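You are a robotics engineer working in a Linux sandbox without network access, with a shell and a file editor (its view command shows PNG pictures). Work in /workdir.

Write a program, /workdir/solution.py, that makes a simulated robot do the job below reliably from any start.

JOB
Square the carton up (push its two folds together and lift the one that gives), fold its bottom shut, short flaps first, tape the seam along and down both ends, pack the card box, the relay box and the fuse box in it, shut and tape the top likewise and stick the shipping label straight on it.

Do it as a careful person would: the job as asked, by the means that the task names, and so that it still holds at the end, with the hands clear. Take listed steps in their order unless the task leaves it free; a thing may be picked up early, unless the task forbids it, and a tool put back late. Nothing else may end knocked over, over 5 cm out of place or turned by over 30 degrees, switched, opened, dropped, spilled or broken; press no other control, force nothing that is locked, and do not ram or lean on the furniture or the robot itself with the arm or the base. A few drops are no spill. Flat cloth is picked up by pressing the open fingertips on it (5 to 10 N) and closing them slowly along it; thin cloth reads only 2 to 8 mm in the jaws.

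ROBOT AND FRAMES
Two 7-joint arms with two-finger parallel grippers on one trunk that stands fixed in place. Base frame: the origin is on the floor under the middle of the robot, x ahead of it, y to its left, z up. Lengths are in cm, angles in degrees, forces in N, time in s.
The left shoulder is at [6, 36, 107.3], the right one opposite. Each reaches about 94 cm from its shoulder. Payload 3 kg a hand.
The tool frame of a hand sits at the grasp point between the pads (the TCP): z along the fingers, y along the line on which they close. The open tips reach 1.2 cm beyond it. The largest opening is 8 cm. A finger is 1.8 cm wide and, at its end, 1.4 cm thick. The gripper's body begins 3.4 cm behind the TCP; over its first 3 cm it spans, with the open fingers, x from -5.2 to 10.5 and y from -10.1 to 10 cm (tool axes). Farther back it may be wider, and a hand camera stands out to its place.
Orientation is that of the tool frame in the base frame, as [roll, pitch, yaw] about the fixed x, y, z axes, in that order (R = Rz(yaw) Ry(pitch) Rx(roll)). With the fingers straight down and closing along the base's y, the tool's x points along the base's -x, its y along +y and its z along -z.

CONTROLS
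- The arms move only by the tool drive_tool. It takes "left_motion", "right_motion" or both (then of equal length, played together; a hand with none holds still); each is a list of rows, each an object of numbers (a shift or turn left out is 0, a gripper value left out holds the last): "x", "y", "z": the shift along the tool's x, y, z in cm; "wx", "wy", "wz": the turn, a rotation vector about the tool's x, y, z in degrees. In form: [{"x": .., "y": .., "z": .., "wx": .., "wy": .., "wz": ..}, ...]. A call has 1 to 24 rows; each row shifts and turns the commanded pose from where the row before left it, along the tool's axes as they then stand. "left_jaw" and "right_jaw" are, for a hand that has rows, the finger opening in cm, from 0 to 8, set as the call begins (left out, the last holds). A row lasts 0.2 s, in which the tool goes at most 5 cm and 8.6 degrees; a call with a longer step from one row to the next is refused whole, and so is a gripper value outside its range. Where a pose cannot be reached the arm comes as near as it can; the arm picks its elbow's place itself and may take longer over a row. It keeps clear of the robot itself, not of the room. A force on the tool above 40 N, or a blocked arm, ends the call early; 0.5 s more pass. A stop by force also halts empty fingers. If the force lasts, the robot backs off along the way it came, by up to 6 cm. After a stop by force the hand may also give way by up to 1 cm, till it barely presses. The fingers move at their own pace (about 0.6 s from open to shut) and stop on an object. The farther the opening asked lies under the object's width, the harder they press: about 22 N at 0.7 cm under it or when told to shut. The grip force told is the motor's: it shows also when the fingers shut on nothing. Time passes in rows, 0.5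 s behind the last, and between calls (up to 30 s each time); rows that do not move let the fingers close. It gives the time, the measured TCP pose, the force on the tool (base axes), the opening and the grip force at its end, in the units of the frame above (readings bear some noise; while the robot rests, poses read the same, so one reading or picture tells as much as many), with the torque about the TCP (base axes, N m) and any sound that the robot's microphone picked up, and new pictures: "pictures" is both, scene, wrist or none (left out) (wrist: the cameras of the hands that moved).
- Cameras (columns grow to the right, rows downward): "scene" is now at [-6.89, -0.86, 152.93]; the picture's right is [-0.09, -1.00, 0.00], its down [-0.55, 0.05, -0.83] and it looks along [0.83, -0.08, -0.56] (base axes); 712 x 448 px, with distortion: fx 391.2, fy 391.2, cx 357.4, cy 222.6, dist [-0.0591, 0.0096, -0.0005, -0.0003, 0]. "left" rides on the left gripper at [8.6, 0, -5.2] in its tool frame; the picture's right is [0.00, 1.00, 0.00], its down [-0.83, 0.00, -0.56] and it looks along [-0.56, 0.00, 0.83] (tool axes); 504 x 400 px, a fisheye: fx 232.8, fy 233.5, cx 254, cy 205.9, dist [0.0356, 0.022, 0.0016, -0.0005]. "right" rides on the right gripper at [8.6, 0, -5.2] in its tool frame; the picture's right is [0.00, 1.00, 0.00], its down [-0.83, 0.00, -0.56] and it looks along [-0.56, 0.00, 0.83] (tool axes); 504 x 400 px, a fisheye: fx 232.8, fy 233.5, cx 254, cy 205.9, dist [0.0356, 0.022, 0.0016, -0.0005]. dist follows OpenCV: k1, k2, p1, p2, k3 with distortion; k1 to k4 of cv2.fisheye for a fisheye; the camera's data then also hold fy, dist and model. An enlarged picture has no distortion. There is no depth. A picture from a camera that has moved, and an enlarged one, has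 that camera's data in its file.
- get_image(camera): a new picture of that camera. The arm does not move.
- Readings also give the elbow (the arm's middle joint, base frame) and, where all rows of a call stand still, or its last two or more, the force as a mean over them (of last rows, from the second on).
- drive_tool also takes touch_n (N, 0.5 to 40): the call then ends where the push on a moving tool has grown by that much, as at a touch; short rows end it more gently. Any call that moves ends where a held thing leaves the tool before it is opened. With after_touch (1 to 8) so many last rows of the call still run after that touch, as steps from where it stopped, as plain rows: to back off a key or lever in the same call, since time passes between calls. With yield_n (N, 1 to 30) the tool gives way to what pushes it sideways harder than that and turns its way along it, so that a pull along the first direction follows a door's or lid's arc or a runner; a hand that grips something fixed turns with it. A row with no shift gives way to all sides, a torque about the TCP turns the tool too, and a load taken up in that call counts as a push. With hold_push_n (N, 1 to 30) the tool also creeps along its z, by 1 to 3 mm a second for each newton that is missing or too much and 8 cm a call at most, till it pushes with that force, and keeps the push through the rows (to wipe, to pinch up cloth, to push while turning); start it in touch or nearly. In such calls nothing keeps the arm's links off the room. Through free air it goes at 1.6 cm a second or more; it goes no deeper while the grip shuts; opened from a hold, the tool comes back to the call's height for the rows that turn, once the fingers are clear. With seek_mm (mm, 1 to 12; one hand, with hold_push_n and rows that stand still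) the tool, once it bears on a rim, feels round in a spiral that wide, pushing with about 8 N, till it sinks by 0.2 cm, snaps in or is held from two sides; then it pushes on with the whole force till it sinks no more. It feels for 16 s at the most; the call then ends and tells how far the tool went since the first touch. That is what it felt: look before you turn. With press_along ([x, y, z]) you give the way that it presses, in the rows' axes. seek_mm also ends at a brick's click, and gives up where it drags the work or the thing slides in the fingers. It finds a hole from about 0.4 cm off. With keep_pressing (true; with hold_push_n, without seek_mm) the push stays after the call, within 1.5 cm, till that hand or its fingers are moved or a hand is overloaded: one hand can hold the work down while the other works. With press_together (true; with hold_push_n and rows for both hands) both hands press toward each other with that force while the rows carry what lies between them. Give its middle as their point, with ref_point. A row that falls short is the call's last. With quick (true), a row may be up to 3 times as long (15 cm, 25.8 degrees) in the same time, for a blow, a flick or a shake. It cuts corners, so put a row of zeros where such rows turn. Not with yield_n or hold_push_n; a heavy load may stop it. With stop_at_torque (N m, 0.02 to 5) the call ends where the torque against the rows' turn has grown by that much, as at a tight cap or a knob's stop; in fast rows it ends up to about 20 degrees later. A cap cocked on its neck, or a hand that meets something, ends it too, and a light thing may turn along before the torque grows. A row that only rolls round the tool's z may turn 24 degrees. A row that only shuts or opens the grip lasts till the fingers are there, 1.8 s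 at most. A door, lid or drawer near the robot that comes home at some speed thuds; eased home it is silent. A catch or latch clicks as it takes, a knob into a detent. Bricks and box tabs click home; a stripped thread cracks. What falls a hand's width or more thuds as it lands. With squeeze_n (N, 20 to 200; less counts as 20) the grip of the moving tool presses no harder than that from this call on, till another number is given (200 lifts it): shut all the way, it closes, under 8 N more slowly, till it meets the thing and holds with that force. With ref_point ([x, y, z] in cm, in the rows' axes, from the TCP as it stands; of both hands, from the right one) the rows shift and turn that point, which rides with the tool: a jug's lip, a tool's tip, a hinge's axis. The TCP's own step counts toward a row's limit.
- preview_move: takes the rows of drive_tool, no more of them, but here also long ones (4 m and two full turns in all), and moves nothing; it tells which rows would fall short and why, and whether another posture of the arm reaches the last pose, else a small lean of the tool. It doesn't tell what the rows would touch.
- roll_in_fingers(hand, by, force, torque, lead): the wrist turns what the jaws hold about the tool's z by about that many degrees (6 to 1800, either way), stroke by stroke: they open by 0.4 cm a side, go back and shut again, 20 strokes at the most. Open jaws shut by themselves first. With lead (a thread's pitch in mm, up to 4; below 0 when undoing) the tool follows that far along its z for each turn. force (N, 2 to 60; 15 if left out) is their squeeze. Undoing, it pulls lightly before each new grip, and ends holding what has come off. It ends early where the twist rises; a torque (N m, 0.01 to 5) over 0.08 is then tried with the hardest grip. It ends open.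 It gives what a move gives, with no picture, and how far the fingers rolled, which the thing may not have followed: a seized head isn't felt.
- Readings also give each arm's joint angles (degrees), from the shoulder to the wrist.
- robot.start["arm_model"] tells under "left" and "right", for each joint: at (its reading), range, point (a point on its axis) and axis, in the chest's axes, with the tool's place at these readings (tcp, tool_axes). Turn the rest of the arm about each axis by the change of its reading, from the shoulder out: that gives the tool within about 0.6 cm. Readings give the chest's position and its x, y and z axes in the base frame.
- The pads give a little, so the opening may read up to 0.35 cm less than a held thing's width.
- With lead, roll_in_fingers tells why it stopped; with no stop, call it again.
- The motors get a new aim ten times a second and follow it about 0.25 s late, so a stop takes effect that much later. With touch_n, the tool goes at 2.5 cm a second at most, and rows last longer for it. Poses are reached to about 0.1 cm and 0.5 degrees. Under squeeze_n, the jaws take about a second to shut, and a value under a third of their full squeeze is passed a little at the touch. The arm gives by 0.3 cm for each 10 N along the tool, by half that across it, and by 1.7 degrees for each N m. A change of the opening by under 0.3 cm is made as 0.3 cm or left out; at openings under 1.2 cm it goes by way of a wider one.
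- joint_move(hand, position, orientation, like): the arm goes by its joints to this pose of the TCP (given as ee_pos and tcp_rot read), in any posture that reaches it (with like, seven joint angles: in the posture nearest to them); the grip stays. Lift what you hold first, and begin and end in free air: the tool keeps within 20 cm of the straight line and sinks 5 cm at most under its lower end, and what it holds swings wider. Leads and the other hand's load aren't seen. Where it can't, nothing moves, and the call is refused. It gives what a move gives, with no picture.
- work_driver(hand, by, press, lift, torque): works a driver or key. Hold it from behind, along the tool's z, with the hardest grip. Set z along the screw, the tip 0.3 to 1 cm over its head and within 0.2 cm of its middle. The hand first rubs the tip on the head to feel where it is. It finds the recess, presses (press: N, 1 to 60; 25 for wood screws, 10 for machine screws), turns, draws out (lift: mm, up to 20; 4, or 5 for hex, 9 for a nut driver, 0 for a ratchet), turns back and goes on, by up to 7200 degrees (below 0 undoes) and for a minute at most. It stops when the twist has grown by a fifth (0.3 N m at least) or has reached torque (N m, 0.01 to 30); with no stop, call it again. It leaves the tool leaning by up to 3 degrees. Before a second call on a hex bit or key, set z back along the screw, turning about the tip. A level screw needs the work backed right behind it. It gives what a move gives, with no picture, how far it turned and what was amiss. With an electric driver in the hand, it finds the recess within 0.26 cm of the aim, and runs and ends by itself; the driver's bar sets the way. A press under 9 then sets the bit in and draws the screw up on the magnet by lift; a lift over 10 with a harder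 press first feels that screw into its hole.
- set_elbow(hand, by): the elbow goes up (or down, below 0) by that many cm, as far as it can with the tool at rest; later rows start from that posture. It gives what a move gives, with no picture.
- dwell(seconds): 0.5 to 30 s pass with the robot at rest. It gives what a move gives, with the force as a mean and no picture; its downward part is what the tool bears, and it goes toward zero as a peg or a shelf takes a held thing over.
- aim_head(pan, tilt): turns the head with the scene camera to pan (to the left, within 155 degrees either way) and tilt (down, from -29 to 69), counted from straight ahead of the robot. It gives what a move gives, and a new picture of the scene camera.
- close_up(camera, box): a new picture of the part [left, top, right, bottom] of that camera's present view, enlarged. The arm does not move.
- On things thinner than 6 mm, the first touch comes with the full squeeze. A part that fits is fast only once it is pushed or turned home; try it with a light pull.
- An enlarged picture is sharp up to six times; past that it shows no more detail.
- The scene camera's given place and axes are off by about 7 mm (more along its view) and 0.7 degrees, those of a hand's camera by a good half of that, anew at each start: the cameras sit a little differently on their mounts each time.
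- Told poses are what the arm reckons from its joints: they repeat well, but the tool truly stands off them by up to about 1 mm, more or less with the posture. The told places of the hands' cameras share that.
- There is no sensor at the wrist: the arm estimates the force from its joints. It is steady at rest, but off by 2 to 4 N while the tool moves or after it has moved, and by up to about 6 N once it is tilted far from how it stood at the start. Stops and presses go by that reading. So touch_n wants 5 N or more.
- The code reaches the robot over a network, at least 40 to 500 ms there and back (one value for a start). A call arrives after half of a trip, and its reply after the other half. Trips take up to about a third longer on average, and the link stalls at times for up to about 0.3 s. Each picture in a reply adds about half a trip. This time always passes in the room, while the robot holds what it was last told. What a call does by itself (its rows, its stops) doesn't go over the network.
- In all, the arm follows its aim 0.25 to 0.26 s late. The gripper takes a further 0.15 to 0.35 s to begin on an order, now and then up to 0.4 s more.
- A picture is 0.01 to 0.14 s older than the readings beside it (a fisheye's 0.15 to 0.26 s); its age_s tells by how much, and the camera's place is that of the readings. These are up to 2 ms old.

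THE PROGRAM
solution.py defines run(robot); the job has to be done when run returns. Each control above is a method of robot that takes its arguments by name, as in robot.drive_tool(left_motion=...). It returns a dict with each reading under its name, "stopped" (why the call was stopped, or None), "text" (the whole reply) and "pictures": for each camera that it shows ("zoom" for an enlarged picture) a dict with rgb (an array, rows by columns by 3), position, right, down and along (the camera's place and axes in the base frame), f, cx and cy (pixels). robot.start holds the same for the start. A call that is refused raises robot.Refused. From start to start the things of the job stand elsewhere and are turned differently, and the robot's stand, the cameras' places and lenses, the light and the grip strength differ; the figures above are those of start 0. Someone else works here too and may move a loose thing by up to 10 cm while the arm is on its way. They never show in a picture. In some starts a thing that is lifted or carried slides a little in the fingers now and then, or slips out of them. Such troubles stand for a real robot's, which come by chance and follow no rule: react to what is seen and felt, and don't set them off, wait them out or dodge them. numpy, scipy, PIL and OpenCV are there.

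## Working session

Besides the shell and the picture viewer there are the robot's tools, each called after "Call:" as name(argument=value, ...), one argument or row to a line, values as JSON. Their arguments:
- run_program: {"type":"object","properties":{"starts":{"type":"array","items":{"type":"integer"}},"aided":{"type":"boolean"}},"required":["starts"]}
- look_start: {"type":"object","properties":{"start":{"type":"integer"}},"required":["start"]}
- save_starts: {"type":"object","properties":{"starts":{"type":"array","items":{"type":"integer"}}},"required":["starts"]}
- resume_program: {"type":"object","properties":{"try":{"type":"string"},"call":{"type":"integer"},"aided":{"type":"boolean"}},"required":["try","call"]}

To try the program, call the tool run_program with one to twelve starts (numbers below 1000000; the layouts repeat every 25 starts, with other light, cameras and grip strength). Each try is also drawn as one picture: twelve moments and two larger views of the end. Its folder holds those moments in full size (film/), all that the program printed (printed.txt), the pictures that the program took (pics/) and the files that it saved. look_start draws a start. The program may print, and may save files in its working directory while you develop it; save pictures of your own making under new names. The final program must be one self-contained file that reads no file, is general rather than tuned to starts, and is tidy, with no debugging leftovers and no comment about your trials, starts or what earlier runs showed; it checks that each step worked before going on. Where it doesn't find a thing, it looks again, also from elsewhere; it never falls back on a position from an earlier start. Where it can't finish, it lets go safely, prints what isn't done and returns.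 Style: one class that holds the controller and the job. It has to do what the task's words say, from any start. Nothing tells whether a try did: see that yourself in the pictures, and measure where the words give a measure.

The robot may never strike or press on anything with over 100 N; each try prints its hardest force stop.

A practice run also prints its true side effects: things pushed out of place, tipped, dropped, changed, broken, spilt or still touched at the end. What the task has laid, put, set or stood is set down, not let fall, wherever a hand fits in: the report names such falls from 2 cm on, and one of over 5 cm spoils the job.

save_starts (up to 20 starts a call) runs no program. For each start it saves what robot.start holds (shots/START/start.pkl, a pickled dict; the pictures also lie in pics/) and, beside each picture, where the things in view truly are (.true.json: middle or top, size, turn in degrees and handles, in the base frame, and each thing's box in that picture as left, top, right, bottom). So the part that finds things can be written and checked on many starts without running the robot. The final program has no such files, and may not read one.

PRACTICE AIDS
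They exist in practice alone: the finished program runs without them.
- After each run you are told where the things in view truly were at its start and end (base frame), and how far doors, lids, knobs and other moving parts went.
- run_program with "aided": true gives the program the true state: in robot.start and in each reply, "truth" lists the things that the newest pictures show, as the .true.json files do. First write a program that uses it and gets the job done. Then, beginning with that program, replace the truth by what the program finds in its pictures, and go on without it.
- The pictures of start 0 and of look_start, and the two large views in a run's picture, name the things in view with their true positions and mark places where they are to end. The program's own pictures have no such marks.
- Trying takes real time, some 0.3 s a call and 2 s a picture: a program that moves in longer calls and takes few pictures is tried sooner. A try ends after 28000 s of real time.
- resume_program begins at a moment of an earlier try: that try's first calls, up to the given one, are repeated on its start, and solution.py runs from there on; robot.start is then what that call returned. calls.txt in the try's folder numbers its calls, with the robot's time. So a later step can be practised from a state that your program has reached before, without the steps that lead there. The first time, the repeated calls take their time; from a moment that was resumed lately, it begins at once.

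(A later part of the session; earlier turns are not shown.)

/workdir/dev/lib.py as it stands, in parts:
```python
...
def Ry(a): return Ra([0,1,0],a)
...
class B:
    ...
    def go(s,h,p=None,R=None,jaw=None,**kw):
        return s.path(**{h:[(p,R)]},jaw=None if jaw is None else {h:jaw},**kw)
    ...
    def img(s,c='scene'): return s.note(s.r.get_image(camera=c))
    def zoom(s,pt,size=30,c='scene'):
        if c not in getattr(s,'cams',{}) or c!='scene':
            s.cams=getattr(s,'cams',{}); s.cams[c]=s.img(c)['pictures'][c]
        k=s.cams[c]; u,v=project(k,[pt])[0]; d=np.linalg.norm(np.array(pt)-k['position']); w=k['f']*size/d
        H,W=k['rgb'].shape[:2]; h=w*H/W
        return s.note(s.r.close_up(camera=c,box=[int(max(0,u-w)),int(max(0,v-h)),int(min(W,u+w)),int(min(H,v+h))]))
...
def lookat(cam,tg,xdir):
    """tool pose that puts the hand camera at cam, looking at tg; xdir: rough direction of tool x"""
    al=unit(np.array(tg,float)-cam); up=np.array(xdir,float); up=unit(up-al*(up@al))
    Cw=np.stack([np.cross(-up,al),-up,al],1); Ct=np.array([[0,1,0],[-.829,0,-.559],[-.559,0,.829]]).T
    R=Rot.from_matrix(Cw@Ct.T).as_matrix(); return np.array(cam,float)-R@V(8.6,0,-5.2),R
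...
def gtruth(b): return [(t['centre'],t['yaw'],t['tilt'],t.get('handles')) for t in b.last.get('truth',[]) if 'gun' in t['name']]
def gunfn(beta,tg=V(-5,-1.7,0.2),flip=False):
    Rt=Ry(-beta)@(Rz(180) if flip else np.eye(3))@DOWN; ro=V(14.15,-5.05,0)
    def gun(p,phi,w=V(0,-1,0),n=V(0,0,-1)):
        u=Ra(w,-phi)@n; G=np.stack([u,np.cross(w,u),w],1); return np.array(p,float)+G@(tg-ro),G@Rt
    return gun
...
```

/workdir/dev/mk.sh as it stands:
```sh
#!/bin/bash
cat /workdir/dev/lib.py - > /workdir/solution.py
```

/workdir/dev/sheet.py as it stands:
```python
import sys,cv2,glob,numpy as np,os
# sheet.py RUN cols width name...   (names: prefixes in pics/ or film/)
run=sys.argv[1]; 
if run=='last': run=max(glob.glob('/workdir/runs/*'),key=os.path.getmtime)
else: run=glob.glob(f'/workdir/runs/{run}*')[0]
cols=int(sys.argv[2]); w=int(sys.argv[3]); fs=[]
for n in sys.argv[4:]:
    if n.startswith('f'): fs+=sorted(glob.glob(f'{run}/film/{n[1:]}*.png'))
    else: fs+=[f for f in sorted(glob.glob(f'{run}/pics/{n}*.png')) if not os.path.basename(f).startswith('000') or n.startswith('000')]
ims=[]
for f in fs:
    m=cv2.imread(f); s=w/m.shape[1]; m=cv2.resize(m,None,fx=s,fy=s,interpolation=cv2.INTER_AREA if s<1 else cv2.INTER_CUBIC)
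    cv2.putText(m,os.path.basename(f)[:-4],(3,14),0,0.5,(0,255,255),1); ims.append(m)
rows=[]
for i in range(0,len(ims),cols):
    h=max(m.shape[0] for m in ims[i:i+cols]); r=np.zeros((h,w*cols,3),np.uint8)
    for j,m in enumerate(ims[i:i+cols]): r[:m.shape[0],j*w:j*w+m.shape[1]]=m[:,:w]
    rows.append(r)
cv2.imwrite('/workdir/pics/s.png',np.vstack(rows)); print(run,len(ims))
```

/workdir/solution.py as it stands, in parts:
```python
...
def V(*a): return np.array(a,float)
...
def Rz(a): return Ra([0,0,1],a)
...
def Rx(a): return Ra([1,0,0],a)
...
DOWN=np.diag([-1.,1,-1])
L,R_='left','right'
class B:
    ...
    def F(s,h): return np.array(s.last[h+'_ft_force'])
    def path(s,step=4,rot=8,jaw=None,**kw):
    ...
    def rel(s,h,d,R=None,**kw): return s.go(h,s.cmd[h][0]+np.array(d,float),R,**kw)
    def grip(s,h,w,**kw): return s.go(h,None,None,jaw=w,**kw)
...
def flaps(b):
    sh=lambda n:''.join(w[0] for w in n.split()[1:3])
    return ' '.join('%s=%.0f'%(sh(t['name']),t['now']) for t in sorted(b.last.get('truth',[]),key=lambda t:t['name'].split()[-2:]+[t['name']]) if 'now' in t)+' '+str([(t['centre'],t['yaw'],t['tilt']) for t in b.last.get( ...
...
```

```bash
cd /workdir
tail -1 runs/022*/calls.txt; sed -n '/^def run/,$p' runs/013*/solution.py | head -20
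dev/mk.sh <<'E'
def run(robot):
    b=B(robot); b.v=False
    C=V(65.85,-14.05,0)
    R0=Rz(90)@DOWN
    b.path(left=[(V(62,12,108),None)],right=[(V(68,-28,110),None),(V(74.4,-14,108),R0),(V(74.4,-14,100),R0)],jaw={R_:4})
    b.grip(R_,0)
    b.path(right=[(C+Rz(-a)@V(8.55,0,100),Rz(-a)@R0) for a in range(5,91,5)],pictures='scene'); print(flaps(b))
    b.grip(R_,5); b.rel(R_,[0,0,6],pictures='scene'); print(flaps(b))
    T=b.T; pv={L:V(*T['carton front bottom flap']['pivot']),R_:V(*T['carton back bottom flap']['pivot'])}; print(pv)
    if pv[L][1]<pv[R_][1]: pv={L:pv[R_],R_:pv[L]}
    def bp(h,th,r,t=35,lift=.2):
        s=1 if h==L else -1; R=Rx(-s*t)@Rz(-s*90)@DOWN; a=math.radians(th)
        p=pv[h]+V(0,-s*(r*math.sin(a)-lift*math.cos(a)),r*math.cos(a)+lift*math.sin(a))
        return p-R@V(-.9 if th<90-t else .9,0,1.15),R
    def f(*ths,r=5.5):
        b.path(left=[bp(L,t,r) for t in ths],right=[bp(R_,t,r) for t in ths],step=1.5,pictures='scene'); print(ths[-1],b.F(L),b.F(R_),flaps(b))
    b.path(left=[(V(66,8,108),bp(L,0,5)[1])],right=[(V(66,-36,108),bp(R_,0,5)[1])],jaw={L:6,R_:6})
    f(-40); f(-10,10,25); f(40,54); f(65,80,90); f(95); f(80,65,50,35,20)
E
```

```text
84 272.0 s drive_tool
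def run(robot):
    b=B(robot); b.v=True
    b.head(-12,42)
    beta=15
    Rt=Ry(-beta)@DOWN; tg=V(-5,-1.7,0.2); ro=V(14.15,-5.05,0)
    G0=Rz(10); c=V(75.7,-55.6,76.9); gp=c+G0@tg
    def gun(p,phi,w=V(0,-1,0),n=V(0,0,-1)):
        u=Ra(w,-phi)@n; G=np.stack([u,np.cross(w,u),w],1); return np.array(p,float)+G@(tg-ro),G@Rt
    b.path(right=[(gp+V(0,0,12),G0@Rt),(gp+V(0,0,3),G0@Rt)],left=[([50,20,105],DOWN)],jaw={R_:4.5})
    b.go(R_,gp,step=1.5); b.grip(R_,0); b.rel(R_,[0,0,0]); print(b.last['text'][-400:])
    b.rel(R_,[0,0,3],step=1,pictures='wrist'); print(gtruth(b))
    b.rel(R_,[-5,5,22],step=3,pictures='both'); print(gtruth(b))
    b.go(R_,*gun([78,-24,84],0),pictures='both'); print(gtruth(b),b.last['right_joint angles'])
    b.go(L,[66,-6,84],Rz(-90)@Ry(-15)@DOWN); b.go(L,[66,-6,76.1],step=1)
    b.go(R_,*gun([78,-24,77.5],0),step=2); b.zoom([78,-24,80],15); print('n',robot._n)
    for z in (76.7,76.5,76.3): b.go(R_,*gun([78,-24,z],0),step=.3)
    b.zoom([78,-24,80],12); b.img(L)
    for x in (77,75,72,68,64): b.go(R_,*gun([x,-24,76.3],0),step=.7); b.zoom([72,-24,78],14)
    b.img(L); print(gtruth(b))
```

Call:
resume_program(
  try="022_start10",
  call=84,
  aided=true,
)

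```text
start 10: the program ran to its end; ended at 299 s after 12 calls; force stops 0; side effects: none; picture: runs/023_start10/film.png
truly, at the start (base frame, cm): carton middle [73.8, -13.5, 74.2], turned -90.0 degrees; card box middle [68.3, 5.0, 75.8], turned 4.0 degrees; carton inside top [69.3, -13.5, 82.8], turned -90.0 degrees; relay box middle [65.6, 23.7, 75.4], turned 89.0 degrees; fuse box middle [79.4, 20.5, 75.6], turned 2.0 degrees; shipping label middle [86.8, 11.0, 81.5], turned -90.0 degrees; carton back bottom flap middle [64.4, -30.5, 75.2], turned to 0.0 degrees (shut 90.0, open 0.0); carton right bottom flap middle [64.8, -34.0, 74.5], turned to -0.0 degrees (shut 90.0, open 0.0); carton back wall middle [73.8, -30.5, 75.2], turned to 178.0 degrees (shut 90.0, open 0.0); carton front bottom flap middle [64.4, -13.5, 74.2], turned to 0.0 degrees (shut 90.0, open 0.0); carton left bottom flap middle [64.8, -10.0, 74.9], turned to 0.0 degrees (shut 90.0, open 0.0); carton left wall middle [73.8, -10.0, 74.9], turned to 2.0 degrees (shut 90.0, open 0.0); carton back top flap middle [83.2, -30.5, 75.2], turned to 0.0 degrees (shut 90.0, open 0.0); carton front top flap middle [83.2, -13.5, 74.2], turned to 0.0 degrees (shut 90.0, open 0.0); carton left top flap middle [82.8, -10.0, 74.9], turned to 0.0 degrees (shut 90.0, open 0.0); red tape gun middle [75.7, -55.6, 76.9], turned 10.0 degrees
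truly, at the end (base frame, cm): carton middle [66.5, -5.5, 87.6], turned 180.0 degrees; card box middle [68.0, 35.0, 75.8], turned 4.0 degrees; carton inside top [66.5, -14.2, 92.1], turned 180.0 degrees; relay box middle [65.6, 23.7, 75.4], turned 89.0 degrees; fuse box middle [79.4, 20.5, 75.6], turned 2.0 degrees; shipping label middle [86.8, 11.2, 81.5], turned -91.0 degrees; carton back bottom flap middle [65.8, -19.7, 95.7], turned to 46.7 degrees (shut 90.0, open 0.0); carton front bottom flap middle [66.5, -8.7, 95.7], turned to 46.6 degrees (shut 90.0, open 0.0); carton back wall middle [65.8, -22.9, 87.6], turned to 92.3 degrees (shut 90.0, open 0.0); carton right bottom flap middle [58.3, -14.3, 92.1], turned to 92.3 degrees (shut 90.0, open 0.0); carton left bottom flap middle [74.1, -14.1, 91.8], turned to 96.6 degrees (shut 90.0, open 0.0); carton right wall middle [54.0, -14.1, 87.6], turned to 87.7 degrees (shut 90.0, open 0.0); carton left wall middle [78.3, -14.3, 87.6], turned to 87.7 degrees (shut 90.0, open 0.0); carton front top flap middle [66.5, -5.6, 78.3], turned to 0.7 degrees (shut 90.0, open 0.0); carton back top flap middle [65.8, -22.8, 78.3], turned to 1.6 degrees (shut 90.0, open 0.0); carton right top flap middle [54.0, -14.1, 78.7], turned to 0.0 degrees (shut 90.0, open 0.0)
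truly, parts that move: carton back bottom flap turns from 90 (shut) to 0 (open) degrees: 0 at the start, 0 to 90.3 on the way, 46.7 at the end; carton right bottom flap turns from 90 (shut) to 0 (open) degrees: -0 at the start, -0 to 164.1 on the way, 92.3 at the end; carton back wall turns from 90 (shut) to 0 (open) degrees: 178 at the start, 88.3 to 178 on the way, 92.3 at the end; carton front bottom flap turns from 90 (shut) to 0 (open) degrees: 0 at the start, 0 to 90.4 on the way, 46.6 at the end; carton left bottom flap turns from 90 (shut) to 0 (open) degrees: 0 at the start, 0 to 172 on the way, 96.6 at the end; carton left wall turns from 90 (shut) to 0 (open) degrees: 2 at the start, 2 to 91.7 on the way, 87.7 at the end; carton back top flap turns from 90 (shut) to 0 (open) degrees: 0 at the start, -0.2 to 1.6 on the way, 1.6 at the end; carton front top flap turns from 90 (shut) to 0 (open) degrees: 0 at the start, 0 to 0.9 on the way, 0.7 at the end
bw=88 bb=0 fb=1 lb=97 rb=92 lw=92 rw=92 bt=-0 lt=0 rt=0 [([65.3, -5.3, 87.6], -180.0, 90)]
bw=92 bb=0 fb=1 lb=97 rb=92 lw=88 rw=88 bt=0 lt=0 rt=0 [([66.4, -5.3, 87.6], 180.0, 90)]
{'left': array([66.4, -5.3, 92.7]), 'right': array([ 65.8, -22.7,  92.7])}
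-40 [1.3 0.  1.4] [1.  0.5 0.2] bw=92 bb=0 fb=1 lb=97 rb=92 lw=88 rw=88 bt=0 ft=1 lt=0 [([66.4, -5.3, 87.6], 180.0, 90)]
25 [0.8 8.3 2.6] [ 1.3 -7.3  2.1] bw=92 bb=19 fb=20 lb=97 rb=92 lw=88 rw=88 bt=0 ft=1 lt=0 [([66.5, -5.3, 87.6], 180.0, 90)]
54 [4.5 6.2 5.8] [-0.6 -4.4  4.4] bw=92 bb=51 fb=50 lb=97 rb=92 lw=88 rw=88 bt=0 ft=1 lt=0 [([66.5, -5.4, 87.6], 180.0, 90)]
90 [3.  3.9 5.9] [ 2.  -2.9  5.3] bw=92 bb=88 fb=87 lb=97 rb=92 lw=88 rw=88 bt=2 ft=0 lt=0 [([66.5, -5.5, 87.6], 180.0, 90)]
95 [ 2.2  3.8 11.3] [-0.2 -2.1  9.9] bw=92 bb=90 fb=90 lb=97 rb=92 lw=88 rw=88 bt=2 ft=0 lt=0 [([66.5, -5.5, 87.6], 180.0, 90)]
20 [ 1.9  0.2 -0.5] [ 1.9  2.2 -1. ] bw=92 bb=47 fb=47 lb=97 rb=92 lw=88 rw=88 bt=2 ft=1 rt=0 [([66.5, -5.5, 87.6], 180.0, 90)]
```

```bash
cd /workdir; tail -1 runs/023*/calls.txt; python3 dev/sheet.py last 3 480 '*scene'
```

```text
96 298.8 s drive_tool
/workdir/runs/023_start10 9
```

View /workdir/pics/s.png

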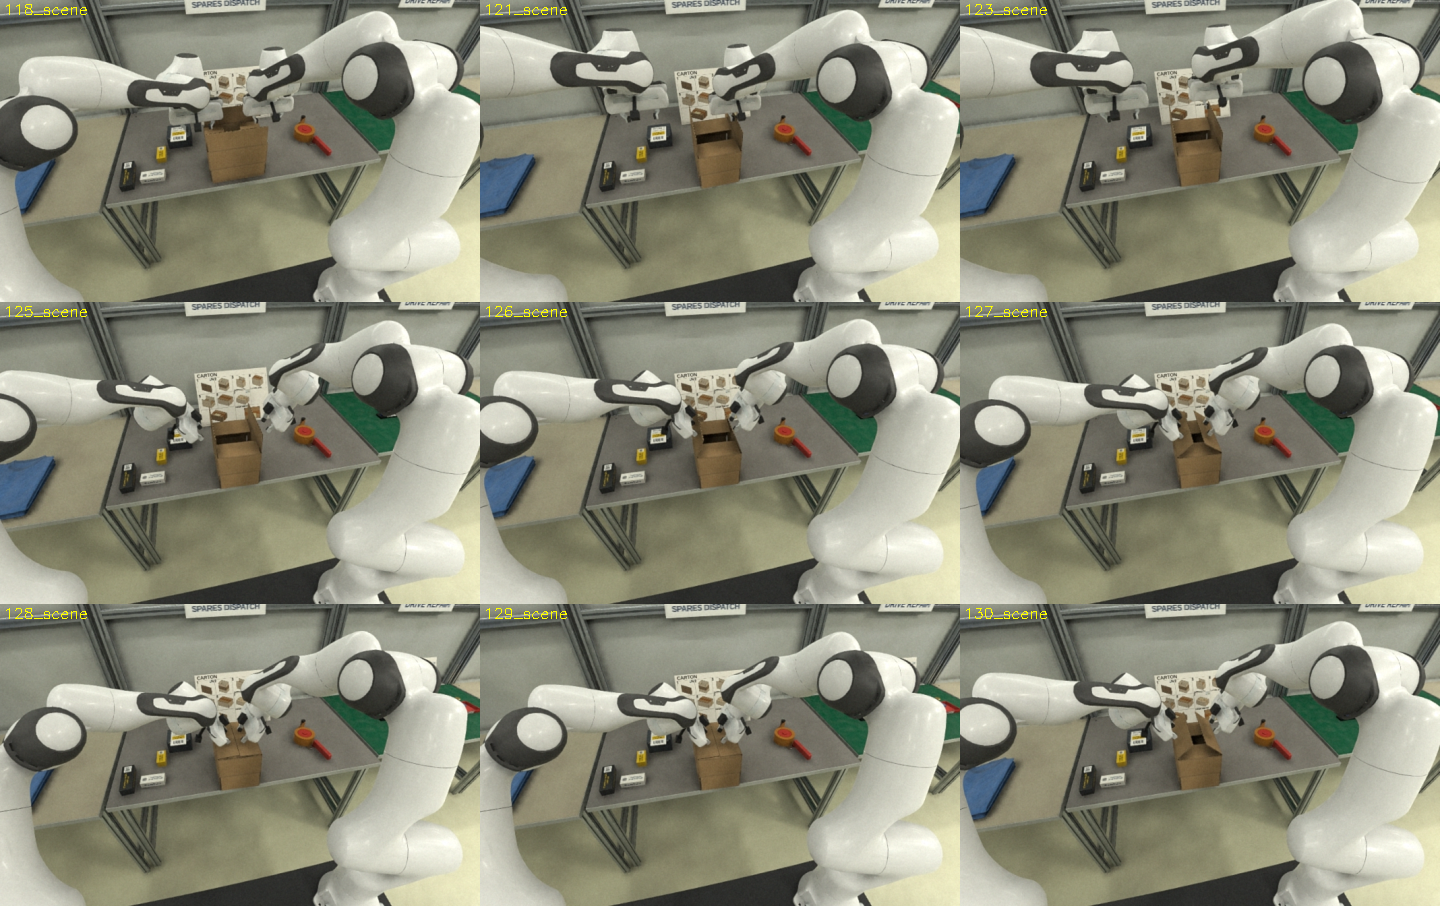

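```bash
cd /workdir
dev/mk.sh <<'E'
def run(robot):
    b=B(robot); b.v=False
    beta=15
    Rt=Ry(-beta)@DOWN; tg=V(-5,-1.7,0.2)
    G0=Rz(10); c=V(75.7,-55.6,76.9); gp=c+G0@tg; gun=gunfn(22)
    RL=Ry(-35)@DOWN; hp=lambda z:(V(59,-14.1,z)-RL@V(.9,0,1.15),RL)
    b.path(right=[(V(66,-36,108),None),(V(68,-45,104),DOWN),(gp+V(0,0,12),G0@Rt),(gp+V(0,0,3),G0@Rt)],left=[(V(64,5,108),None),(V(58,-5,108),DOWN),hp(104)],jaw={R_:4.5,L:7})
    b.go(R_,gp,step=1.5); b.grip(R_,0); b.rel(R_,[0,0,0])
    b.rel(R_,[0,0,3],step=1); b.rel(R_,[0,5,22],step=3)
    b.go(L,*hp(92.6),step=1,pictures='scene'); print(b.F(L),flaps(b))
    b.go(R_,*gun([76,-14.2,99],0),pictures='both'); print(gtruth(b),b.last['right_joint angles'],b.F(R_))
    b.go(R_,*gun([77,-14.2,95],0),step=1); b.zoom([76,-14,95],14)
    for z in (94.3,94.0,93.7): b.go(R_,*gun([77,-14.2,z],0),step=.3); print(z,b.F(R_))
    for x in (74,70,67): b.go(R_,*gun([x,-14.2,93.7],0),step=.7); print(x,b.F(R_)); b.zoom([73,-14,95],14)
    b.go(R_,*gun([67,-14.2,97],0),step=.7); print(b.F(R_)); b.zoom([73,-14,95],14); b.img(L); b.img(R_); print(gtruth(b))
E
```

```text
(no output)
```

Call:
resume_program(
  try="023_start10",
  call=96,
  aided=true,
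)

```text
start 10: the program ran to its end; ended at 337 s after 25 calls; force stops 0; side effects: sp carton back bottom is still touched; sp carton front bottom is still touched; sp gun is still touched; picture: runs/024_start10/film.png
truly, at the start (base frame, cm): carton middle [73.8, -13.5, 74.2], turned -90.0 degrees; card box middle [68.3, 5.0, 75.8], turned 4.0 degrees; carton inside top [69.3, -13.5, 82.8], turned -90.0 degrees; relay box middle [65.6, 23.7, 75.4], turned 89.0 degrees; fuse box middle [79.4, 20.5, 75.6], turned 2.0 degrees; shipping label middle [86.8, 11.0, 81.5], turned -90.0 degrees; carton back bottom flap middle [64.4, -30.5, 75.2], turned to 0.0 degrees (shut 90.0, open 0.0); carton right bottom flap middle [64.8, -34.0, 74.5], turned to -0.0 degrees (shut 90.0, open 0.0); carton back wall middle [73.8, -30.5, 75.2], turned to 178.0 degrees (shut 90.0, open 0.0); carton front bottom flap middle [64.4, -13.5, 74.2], turned to 0.0 degrees (shut 90.0, open 0.0); carton left bottom flap middle [64.8, -10.0, 74.9], turned to 0.0 degrees (shut 90.0, open 0.0); carton left wall middle [73.8, -10.0, 74.9], turned to 2.0 degrees (shut 90.0, open 0.0); carton back top flap middle [83.2, -30.5, 75.2], turned to 0.0 degrees (shut 90.0, open 0.0); carton front top flap middle [83.2, -13.5, 74.2], turned to 0.0 degrees (shut 90.0, open 0.0); carton left top flap middle [82.8, -10.0, 74.9], turned to 0.0 degrees (shut 90.0, open 0.0); red tape gun middle [75.7, -55.6, 76.9], turned 10.0 degrees
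truly, at the end (base frame, cm): carton middle [66.5, -5.4, 87.6], turned 180.0 degrees; card box middle [68.0, 35.0, 75.8], turned 4.0 degrees; carton inside top [66.5, -14.1, 92.1], turned 180.0 degrees; relay box middle [65.6, 23.7, 75.4], turned 89.0 degrees; fuse box middle [79.4, 20.5, 75.6], turned 2.0 degrees; shipping label middle [86.8, 11.2, 81.5], turned -91.0 degrees; carton right bottom flap middle [58.3, -14.2, 92.1], turned to 92.3 degrees (shut 90.0, open 0.0); red tape gun middle [72.1, -14.6, 111.4], turned -91.0 degrees; carton back bottom flap middle [65.8, -18.4, 92.8], turned to 88.5 degrees (shut 90.0, open 0.0); carton right wall middle [54.0, -14.0, 87.6], turned to 87.7 degrees (shut 90.0, open 0.0); carton front bottom flap middle [66.5, -9.7, 92.8], turned to 88.6 degrees (shut 90.0, open 0.0); carton back wall middle [65.8, -22.7, 87.6], turned to 92.3 degrees (shut 90.0, open 0.0); carton left bottom flap middle [74.0, -13.9, 91.8], turned to 96.6 degrees (shut 90.0, open 0.0); carton right top flap middle [54.0, -14.0, 78.7], turned to 0.0 degrees (shut 90.0, open 0.0); carton back top flap middle [65.8, -22.7, 78.3], turned to 0.7 degrees (shut 90.0, open 0.0); carton front top flap middle [66.5, -5.5, 78.3], turned to 1.6 degrees (shut 90.0, open 0.0)
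truly, parts that move: carton back bottom flap turns from 90 (shut) to 0 (open) degrees: 0 at the start, 0 to 90.3 on the way, 88.5 at the end; carton right bottom flap turns from 90 (shut) to 0 (open) degrees: -0 at the start, -0 to 92.5 on the way, 92.3 at the end; carton back wall turns from 90 (shut) to 0 (open) degrees: 178 at the start, 88.3 to 178 on the way, 92.3 at the end; carton front bottom flap turns from 90 (shut) to 0 (open) degrees: 0 at the start, 0 to 90.4 on the way, 88.6 at the end; carton left bottom flap turns from 90 (shut) to 0 (open) degrees: 0 at the start, 0 to 96.9 on the way, 96.6 at the end; carton left wall turns from 90 (shut) to 0 (open) degrees: 2 at the start, 2 to 91.7 on the way, 87.7 at the end; carton back top flap turns from 90 (shut) to 0 (open) degrees: 0 at the start, -0.2 to 1.6 on the way, 0.7 at the end; carton front top flap turns from 90 (shut) to 0 (open) degrees: 0 at the start, 0 to 1.7 on the way, 1.6 at the end
[ 3.1  0.4 11.9] bw=92 bb=86 fb=87 lb=97 rb=92 rw=88 bt=1 ft=1 rt=0 [([66.5, -5.5, 87.6], 180.0, 90)]
[([81.2, -14.6, 113.4], -89.0, 84, [[79.4, -13.7, 122.7]])] [-11.5, 38.3, 22.8, 66.9, 56.5, 76.2, 81.6] [ 1.4  0.4 -4.5]
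94.3 [ 1.4  0.3 -3.2]
94.0 [ 1.9  0.7 -1.7]
93.7 [1.7 1.8 1.1]
74 [3.3 2.  3.2]
70 [3.7 0.9 2.4]
67 [3.6 1.9 3.3]
[ 2.6  1.1 -5.6]
[([72.1, -14.6, 111.3], -91.0, 84, [[70.4, -13.7, 120.6]])]
```

```bash
cd /workdir; tail -22 runs/024*/calls.txt | tr '\n' ';'; python3 dev/sheet.py last 4 400 '1[3-9]*'
```

```text
100 308.7 s drive_tool;101 309.6 s drive_tool;102 311.1 s drive_tool;103 314.2 s drive_tool;104 317.3 s drive_tool;105 321.3 s drive_tool;106 323.3 s drive_tool;107 323.5 s get_image;108 323.9 s close_up;109 326.1 s drive_tool;110 327.0 s drive_tool;111 327.9 s drive_tool;112 329.6 s drive_tool;113 329.8 s close_up;114 331.9 s drive_tool;115 332.1 s close_up;116 333.9 s drive_tool;117 334.2 s close_up;118 336.0 s drive_tool;119 336.2 s close_up;120 336.6 s get_image;121 336.9 s get_image;/workdir/runs/024_start10 12
```

View /workdir/pics/s.png

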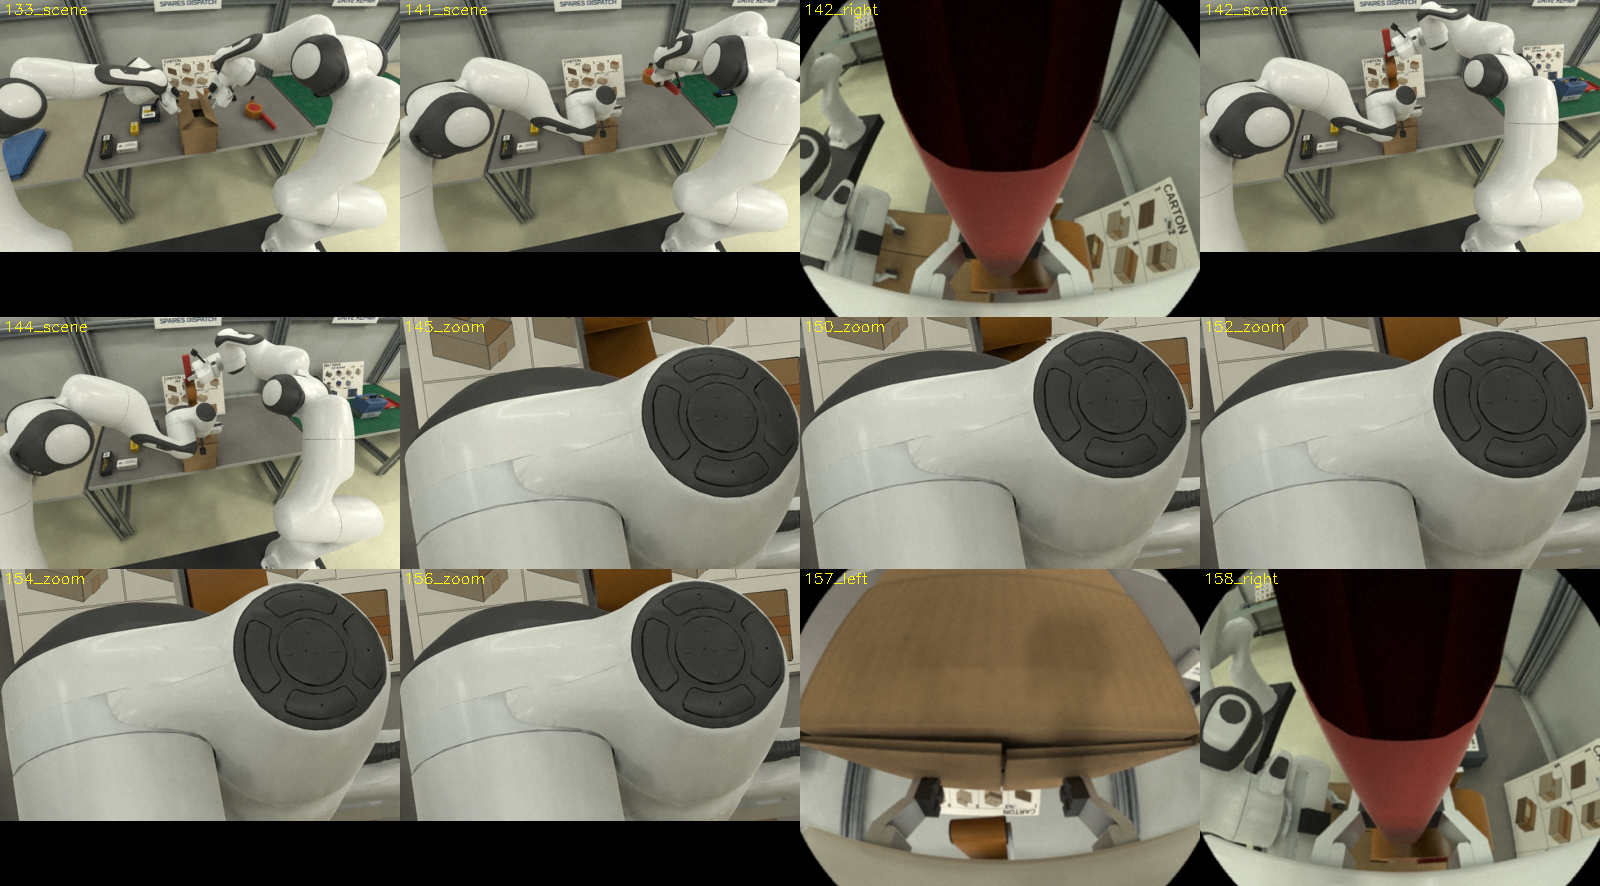

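```bash
cd /workdir
dev/mk.sh <<'E'
def run(robot):
    b=B(robot); b.v=False
    b.rel(L,[-3,0,8],step=1,pictures='scene'); print(flaps(b),b.F(R_))
    b.go(L,V(55,8,104)); b.go(L,*lookat(V(70,6,102),V(71,-14,95),V(0,1,-1)),pictures='both'); b.zoom([71,-14,95],12); b.zoom([71,-14,95],10,L)
E
```

```text
(no output)
```

Call:
resume_program(
  try="024_start10",
  call=121,
  aided=true,
)

```text
start 10: the program ran to its end; ended at 346 s after 7 calls; force stops 0; side effects: sp gun is still touched; picture: runs/025_start10/film.png
truly, at the start (base frame, cm): carton middle [73.8, -13.5, 74.2], turned -90.0 degrees; card box middle [68.3, 5.0, 75.8], turned 4.0 degrees; carton inside top [69.3, -13.5, 82.8], turned -90.0 degrees; relay box middle [65.6, 23.7, 75.4], turned 89.0 degrees; fuse box middle [79.4, 20.5, 75.6], turned 2.0 degrees; shipping label middle [86.8, 11.0, 81.5], turned -90.0 degrees; carton back bottom flap middle [64.4, -30.5, 75.2], turned to 0.0 degrees (shut 90.0, open 0.0); carton right bottom flap middle [64.8, -34.0, 74.5], turned to -0.0 degrees (shut 90.0, open 0.0); carton back wall middle [73.8, -30.5, 75.2], turned to 178.0 degrees (shut 90.0, open 0.0); carton front bottom flap middle [64.4, -13.5, 74.2], turned to 0.0 degrees (shut 90.0, open 0.0); carton left bottom flap middle [64.8, -10.0, 74.9], turned to 0.0 degrees (shut 90.0, open 0.0); carton left wall middle [73.8, -10.0, 74.9], turned to 2.0 degrees (shut 90.0, open 0.0); carton back top flap middle [83.2, -30.5, 75.2], turned to 0.0 degrees (shut 90.0, open 0.0); carton front top flap middle [83.2, -13.5, 74.2], turned to 0.0 degrees (shut 90.0, open 0.0); carton left top flap middle [82.8, -10.0, 74.9], turned to 0.0 degrees (shut 90.0, open 0.0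); red tape gun middle [75.7, -55.6, 76.9], turned 10.0 degrees
truly, at the end (base frame, cm): carton middle [65.7, -5.2, 87.6], turned -179.0 degrees; card box middle [68.0, 35.0, 75.8], turned 4.0 degrees; carton inside top [65.9, -13.9, 92.1], turned -179.0 degrees; relay box middle [65.6, 23.7, 75.4], turned 89.0 degrees; fuse box middle [79.4, 20.5, 75.6], turned 2.0 degrees; shipping label middle [86.8, 11.2, 81.5], turned -91.0 degrees; red tape gun middle [72.1, -14.6, 111.4], turned -91.0 degrees; carton front bottom flap middle [65.7, -8.7, 95.3], turned to 52.7 degrees (shut 90.0, open 0.0); carton left bottom flap middle [73.5, -13.6, 91.8], turned to 96.4 degrees (shut 90.0, open 0.0); carton back bottom flap middle [65.6, -18.6, 94.3], turned to 68.7 degrees (shut 90.0, open 0.0); carton right bottom flap middle [57.8, -14.2, 92.2], turned to 92.3 degrees (shut 90.0, open 0.0); carton left wall middle [77.8, -13.6, 87.6], turned to 88.5 degrees (shut 90.0, open 0.0); carton back wall middle [65.6, -22.6, 87.6], turned to 91.5 degrees (shut 90.0, open 0.0); carton right wall middle [53.5, -14.2, 87.6], turned to 88.5 degrees (shut 90.0, open 0.0); carton front top flap middle [65.7, -5.3, 78.3], turned to 1.4 degrees (shut 90.0, open 0.0); carton left top flap middle [77.8, -13.6, 78.7], turned to 0.0 degrees (shut 90.0, open 0.0)
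truly, parts that move: carton back bottom flap turns from 90 (shut) to 0 (open) degrees: 0 at the start, 0 to 90.3 on the way, 68.7 at the end; carton right bottom flap turns from 90 (shut) to 0 (open) degrees: -0 at the start, -0 to 92.3 on the way, 92.3 at the end; carton back wall turns from 90 (shut) to 0 (open) degrees: 178 at the start, 91.5 to 178 on the way, 91.5 at the end; carton front bottom flap turns from 90 (shut) to 0 (open) degrees: 0 at the start, 0 to 89.8 on the way, 52.7 at the end; carton left bottom flap turns from 90 (shut) to 0 (open) degrees: 0 at the start, 0 to 96.6 on the way, 96.4 at the end; carton left wall turns from 90 (shut) to 0 (open) degrees: 2 at the start, 2 to 88.5 on the way, 88.5 at the end; carton back top flap turns from 90 (shut) to 0 (open) degrees: 0 at the start, 0 to 1.6 on the way, 0.7 at the end; carton front top flap turns from 90 (shut) to 0 (open) degrees: 0 at the start, 0 to 1.7 on the way, 1.4 at the end
bb=69 fb=53 lb=96 rb=92 rw=88 ft=1 rt=0 [([65.7, -5.2, 87.6], -179.0, 90)] [ 2.8  1.  -4.5]
```

```bash
cd /workdir; python3 dev/sheet.py last 2 600 '*zoom'
```

```text
/workdir/runs/025_start10 2
```

View /workdir/pics/s.png

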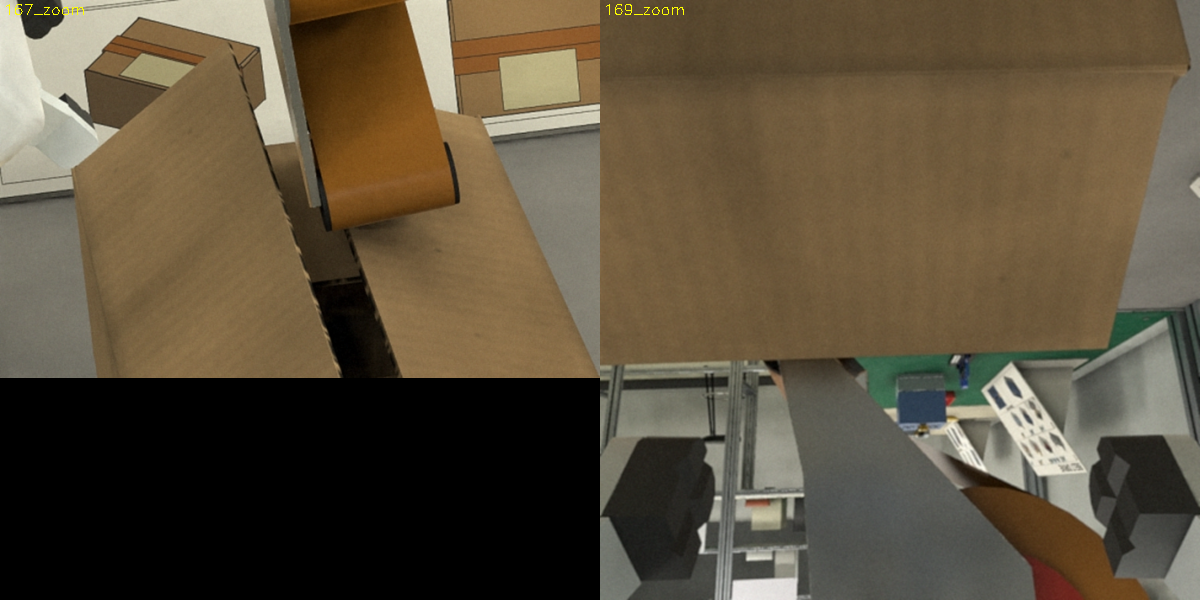

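```bash
cd /workdir
dev/mk.sh <<'E'
def run(robot):
    b=B(robot); b.v=False; gun=gunfn(16)
    b.go(L,V(55,12,110))
    P=V(62,-16,112)
    b.go(R_,*gun(P+V(0,-10,0),-60)); b.go(R_,*gun(P,-90)); 
    b.go(L,*lookat(P+V(0,13,13),P,V(0,1,1))); b.zoom(P+V(-2,0,1),7,L); b.zoom(P+V(-2,0,1),7)
    b.go(L,*lookat(P+V(-2,19,1),P+V(-2,0,1),V(0,0,1))); b.zoom(P+V(-4,0,2),8,L); print(gtruth(b))
    b.go(L,*lookat(P+V(11,13,5),P,V(0,0,1))); b.zoom(P+V(-1,0,1),7,L)
E
```

```text
(no output)
```

Call:
resume_program(
  try="024_start10",
  call=103,
  aided=true,
)

```text
start 10: the program crashed; ended at 322 s after 3 calls; force stops 0; side effects: sp gun is still touched; picture: runs/026_start10/film.png
truly, at the start (base frame, cm): carton middle [73.8, -13.5, 74.2], turned -90.0 degrees; card box middle [68.3, 5.0, 75.8], turned 4.0 degrees; carton inside top [69.3, -13.5, 82.8], turned -90.0 degrees; relay box middle [65.6, 23.7, 75.4], turned 89.0 degrees; fuse box middle [79.4, 20.5, 75.6], turned 2.0 degrees; shipping label middle [86.8, 11.0, 81.5], turned -90.0 degrees; carton back bottom flap middle [64.4, -30.5, 75.2], turned to 0.0 degrees (shut 90.0, open 0.0); carton right bottom flap middle [64.8, -34.0, 74.5], turned to -0.0 degrees (shut 90.0, open 0.0); carton back wall middle [73.8, -30.5, 75.2], turned to 178.0 degrees (shut 90.0, open 0.0); carton front bottom flap middle [64.4, -13.5, 74.2], turned to 0.0 degrees (shut 90.0, open 0.0); carton left bottom flap middle [64.8, -10.0, 74.9], turned to 0.0 degrees (shut 90.0, open 0.0); carton left wall middle [73.8, -10.0, 74.9], turned to 2.0 degrees (shut 90.0, open 0.0); carton back top flap middle [83.2, -30.5, 75.2], turned to 0.0 degrees (shut 90.0, open 0.0); carton front top flap middle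 [83.2, -13.5, 74.2], turned to 0.0 degrees (shut 90.0, open 0.0); carton left top flap middle [82.8, -10.0, 74.9], turned to 0.0 degrees (shut 90.0, open 0.0); red tape gun middle [75.7, -55.6, 76.9], turned 10.0 degrees
truly, at the end (base frame, cm): carton middle [66.5, -5.5, 87.6], turned 180.0 degrees; card box middle [68.0, 35.0, 75.8], turned 4.0 degrees; carton inside top [66.5, -14.2, 92.1], turned 180.0 degrees; relay box middle [65.6, 23.7, 75.4], turned 89.0 degrees; fuse box middle [79.4, 20.5, 75.6], turned 2.0 degrees; shipping label middle [86.8, 11.2, 81.5], turned -91.0 degrees; red tape gun middle [47.7, -15.8, 116.9], turned 0.0 degrees; carton front bottom flap middle [66.5, -8.7, 95.7], turned to 46.6 degrees (shut 90.0, open 0.0); carton right bottom flap middle [58.3, -14.3, 92.1], turned to 92.3 degrees (shut 90.0, open 0.0); carton right wall middle [54.0, -14.1, 87.6], turned to 87.7 degrees (shut 90.0, open 0.0); carton back bottom flap middle [65.8, -19.7, 95.7], turned to 46.7 degrees (shut 90.0, open 0.0); carton left bottom flap middle [74.1, -14.1, 91.8], turned to 96.6 degrees (shut 90.0, open 0.0); carton front top flap middle [66.5, -5.6, 78.3], turned to 0.7 degrees (shut 90.0, open 0.0); carton right top flap middle [54.0, -14.1, 78.7], turned to 0.0 degrees (shut 90.0, open 0.0); carton left wall middle [78.3, -14.3, 87.6], turned to 87.7 degrees (shut 90.0, open 0.0)
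truly, parts that move: carton back bottom flap turns from 90 (shut) to 0 (open) degrees: 0 at the start, 0 to 46.7 on the way, 46.7 at the end; carton right bottom flap turns from 90 (shut) to 0 (open) degrees: -0 at the start, -0 to 92.3 on the way, 92.3 at the end; carton back wall turns from 90 (shut) to 0 (open) degrees: 178 at the start, 92.3 to 178 on the way, 92.3 at the end; carton front bottom flap turns from 90 (shut) to 0 (open) degrees: 0 at the start, 0 to 46.6 on the way, 46.6 at the end; carton left bottom flap turns from 90 (shut) to 0 (open) degrees: 0 at the start, 0 to 96.6 on the way, 96.6 at the end; carton left wall turns from 90 (shut) to 0 (open) degrees: 2 at the start, 2 to 87.7 on the way, 87.7 at the end; carton back top flap turns from 90 (shut) to 0 (open) degrees: 0 at the start, 0 to 1.6 on the way, 1.6 at the end; carton front top flap turns from 90 (shut) to 0 (open) degrees: 0 at the start, 0 to 0.7 on the way, 0.7 at the end
Traceback (most recent call last):
  File "solution.py", line 133, in run
    b.go(L,*lookat(P+V(0,13,13),P,V(0,1,1))); b.zoom(P+V(-2,0,1),7,L); b.zoom(P+V(-2,0,1),7)
            ~~~~~~^^^^^^^^^^^^^^^^^^^^^^^^^
  File "solution.py", line 108, in lookat
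    R=Rot.from_matrix(Cw@Ct.T).as_matrix(); return np.array(cam,float)-R@V(8.6,0,-5.2),R
      ~~~~~~~~~~~~~~~^^^^^^^^^
  File "scipy/spatial/transform/_rotation.pyx", line 1143, in scipy.spatial.transform._rotation.Rotation.from_matrix
ValueError: Non-positive determinant (left-handed or null coordinate frame) in rotation matrix 0: [[ 0.    0.    0.  ]
 [-0.19  0.   -0.98]
 [-0.19  0.   -0.98]].
```

```bash
cd /workdir; python3 dev/sheet.py last 2 600 '*zoom'
```

```text
Traceback (most recent call last):
  File "/workdir/dev/sheet.py", line 19, in <module>
    cv2.imwrite('/workdir/pics/s.png',np.vstack(rows)); print(run,len(ims))
                                      ~~~~~~~~~^^^^^^
ValueError: need at least one array to concatenate
```

View /workdir/pics/s.png

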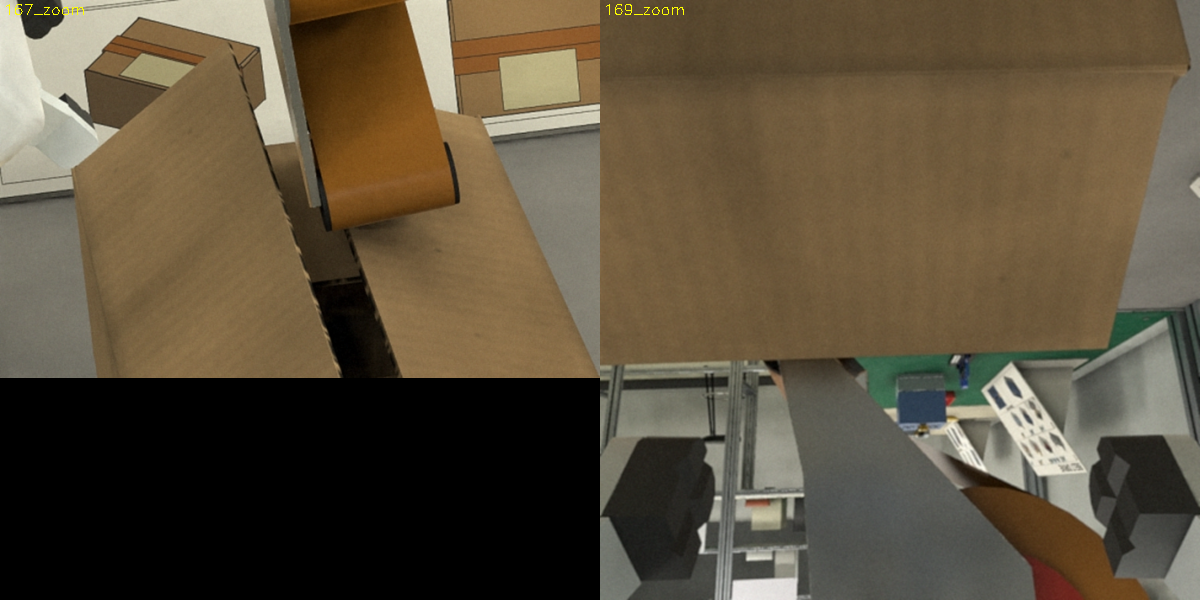

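```bash
cd /workdir; dev/mk.sh <<'E'
def run(robot):
    b=B(robot); b.v=False; gun=gunfn(16)
    b.go(L,V(55,12,110))
    P=V(62,-16,112)
    b.go(R_,*gun(P+V(0,-10,0),-60)); b.go(R_,*gun(P,-90)); b.zoom(P+V(-2,0,1),7)
    b.go(L,*lookat(P+V(4,17,15),P+V(0,0,3),V(0,-1,1))); b.zoom(P+V(-2,0,1),7,L)
    b.go(L,*lookat(P+V(0,22,2),P+V(-2,0,1),V(0,0,1))); b.zoom(P+V(-4,0,2),8,L); print(gtruth(b))
    b.go(L,*lookat(P+V(14,15,7),P,V(0,0,1))); b.zoom(P+V(-1,0,1),7,L)
E
```

```text
(no output)
```

Call:
resume_program(
  try="024_start10",
  call=103,
  aided=true,
)

```text
start 10: the program ran to its end; ended at 333 s after 14 calls; force stops 0; side effects: sp gun is still touched; picture: runs/027_start10/film.png
truly, at the start (base frame, cm): carton middle [73.8, -13.5, 74.2], turned -90.0 degrees; card box middle [68.3, 5.0, 75.8], turned 4.0 degrees; carton inside top [69.3, -13.5, 82.8], turned -90.0 degrees; relay box middle [65.6, 23.7, 75.4], turned 89.0 degrees; fuse box middle [79.4, 20.5, 75.6], turned 2.0 degrees; shipping label middle [86.8, 11.0, 81.5], turned -90.0 degrees; carton back bottom flap middle [64.4, -30.5, 75.2], turned to 0.0 degrees (shut 90.0, open 0.0); carton right bottom flap middle [64.8, -34.0, 74.5], turned to -0.0 degrees (shut 90.0, open 0.0); carton back wall middle [73.8, -30.5, 75.2], turned to 178.0 degrees (shut 90.0, open 0.0); carton front bottom flap middle [64.4, -13.5, 74.2], turned to 0.0 degrees (shut 90.0, open 0.0); carton left bottom flap middle [64.8, -10.0, 74.9], turned to 0.0 degrees (shut 90.0, open 0.0); carton left wall middle [73.8, -10.0, 74.9], turned to 2.0 degrees (shut 90.0, open 0.0); carton back top flap middle [83.2, -30.5, 75.2], turned to 0.0 degrees (shut 90.0, open 0.0); carton front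 top flap middle [83.2, -13.5, 74.2], turned to 0.0 degrees (shut 90.0, open 0.0); carton left top flap middle [82.8, -10.0, 74.9], turned to 0.0 degrees (shut 90.0, open 0.0); red tape gun middle [75.7, -55.6, 76.9], turned 10.0 degrees
truly, at the end (base frame, cm): carton middle [66.5, -5.5, 87.6], turned 180.0 degrees; card box middle [68.0, 35.0, 75.8], turned 4.0 degrees; carton inside top [66.5, -14.2, 92.1], turned 180.0 degrees; relay box middle [65.6, 23.7, 75.4], turned 89.0 degrees; fuse box middle [79.4, 20.5, 75.6], turned 2.0 degrees; shipping label middle [86.8, 11.2, 81.5], turned -91.0 degrees; red tape gun middle [47.7, -15.9, 116.9], turned 0.0 degrees; carton front bottom flap middle [66.5, -8.7, 95.7], turned to 46.6 degrees (shut 90.0, open 0.0); carton back bottom flap middle [65.8, -19.7, 95.7], turned to 46.7 degrees (shut 90.0, open 0.0); carton left bottom flap middle [74.1, -14.1, 91.8], turned to 96.6 degrees (shut 90.0, open 0.0); carton right bottom flap middle [58.3, -14.3, 92.1], turned to 92.3 degrees (shut 90.0, open 0.0); carton left wall middle [78.3, -14.3, 87.6], turned to 87.7 degrees (shut 90.0, open 0.0); carton back wall middle [65.8, -22.9, 87.6], turned to 92.3 degrees (shut 90.0, open 0.0); carton right wall middle [54.0, -14.1, 87.6], turned to 87.7 degrees (shut 90.0, open 0.0); carton front top flap middle [66.5, -5.6, 78.3], turned to 0.7 degrees (shut 90.0, open 0.0); carton left top flap middle [78.3, -14.3, 78.7], turned to 0.0 degrees (shut 90.0, open 0.0)
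truly, parts that move: carton back bottom flap turns from 90 (shut) to 0 (open) degrees: 0 at the start, 0 to 46.7 on the way, 46.7 at the end; carton right bottom flap turns from 90 (shut) to 0 (open) degrees: -0 at the start, -0 to 92.3 on the way, 92.3 at the end; carton back wall turns from 90 (shut) to 0 (open) degrees: 178 at the start, 92.3 to 178 on the way, 92.3 at the end; carton front bottom flap turns from 90 (shut) to 0 (open) degrees: 0 at the start, 0 to 46.6 on the way, 46.6 at the end; carton left bottom flap turns from 90 (shut) to 0 (open) degrees: 0 at the start, 0 to 96.6 on the way, 96.6 at the end; carton left wall turns from 90 (shut) to 0 (open) degrees: 2 at the start, 2 to 87.7 on the way, 87.7 at the end; carton back top flap turns from 90 (shut) to 0 (open) degrees: 0 at the start, 0 to 1.6 on the way, 1.6 at the end; carton front top flap turns from 90 (shut) to 0 (open) degrees: 0 at the start, 0 to 0.7 on the way, 0.7 at the end
[([47.7, -15.9, 116.9], 0.0, 90, [[38.3, -15.9, 115.1]])]
   > left hand out of reach, approached as far as the arm can: row 6 (row 6: the arm is stretched; short by 1.6 cm and 6.0 degrees)
```

```bash
cd /workdir; python3 dev/sheet.py last 2 600 '*zoom'
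```

```text
/workdir/runs/027_start10 4
```

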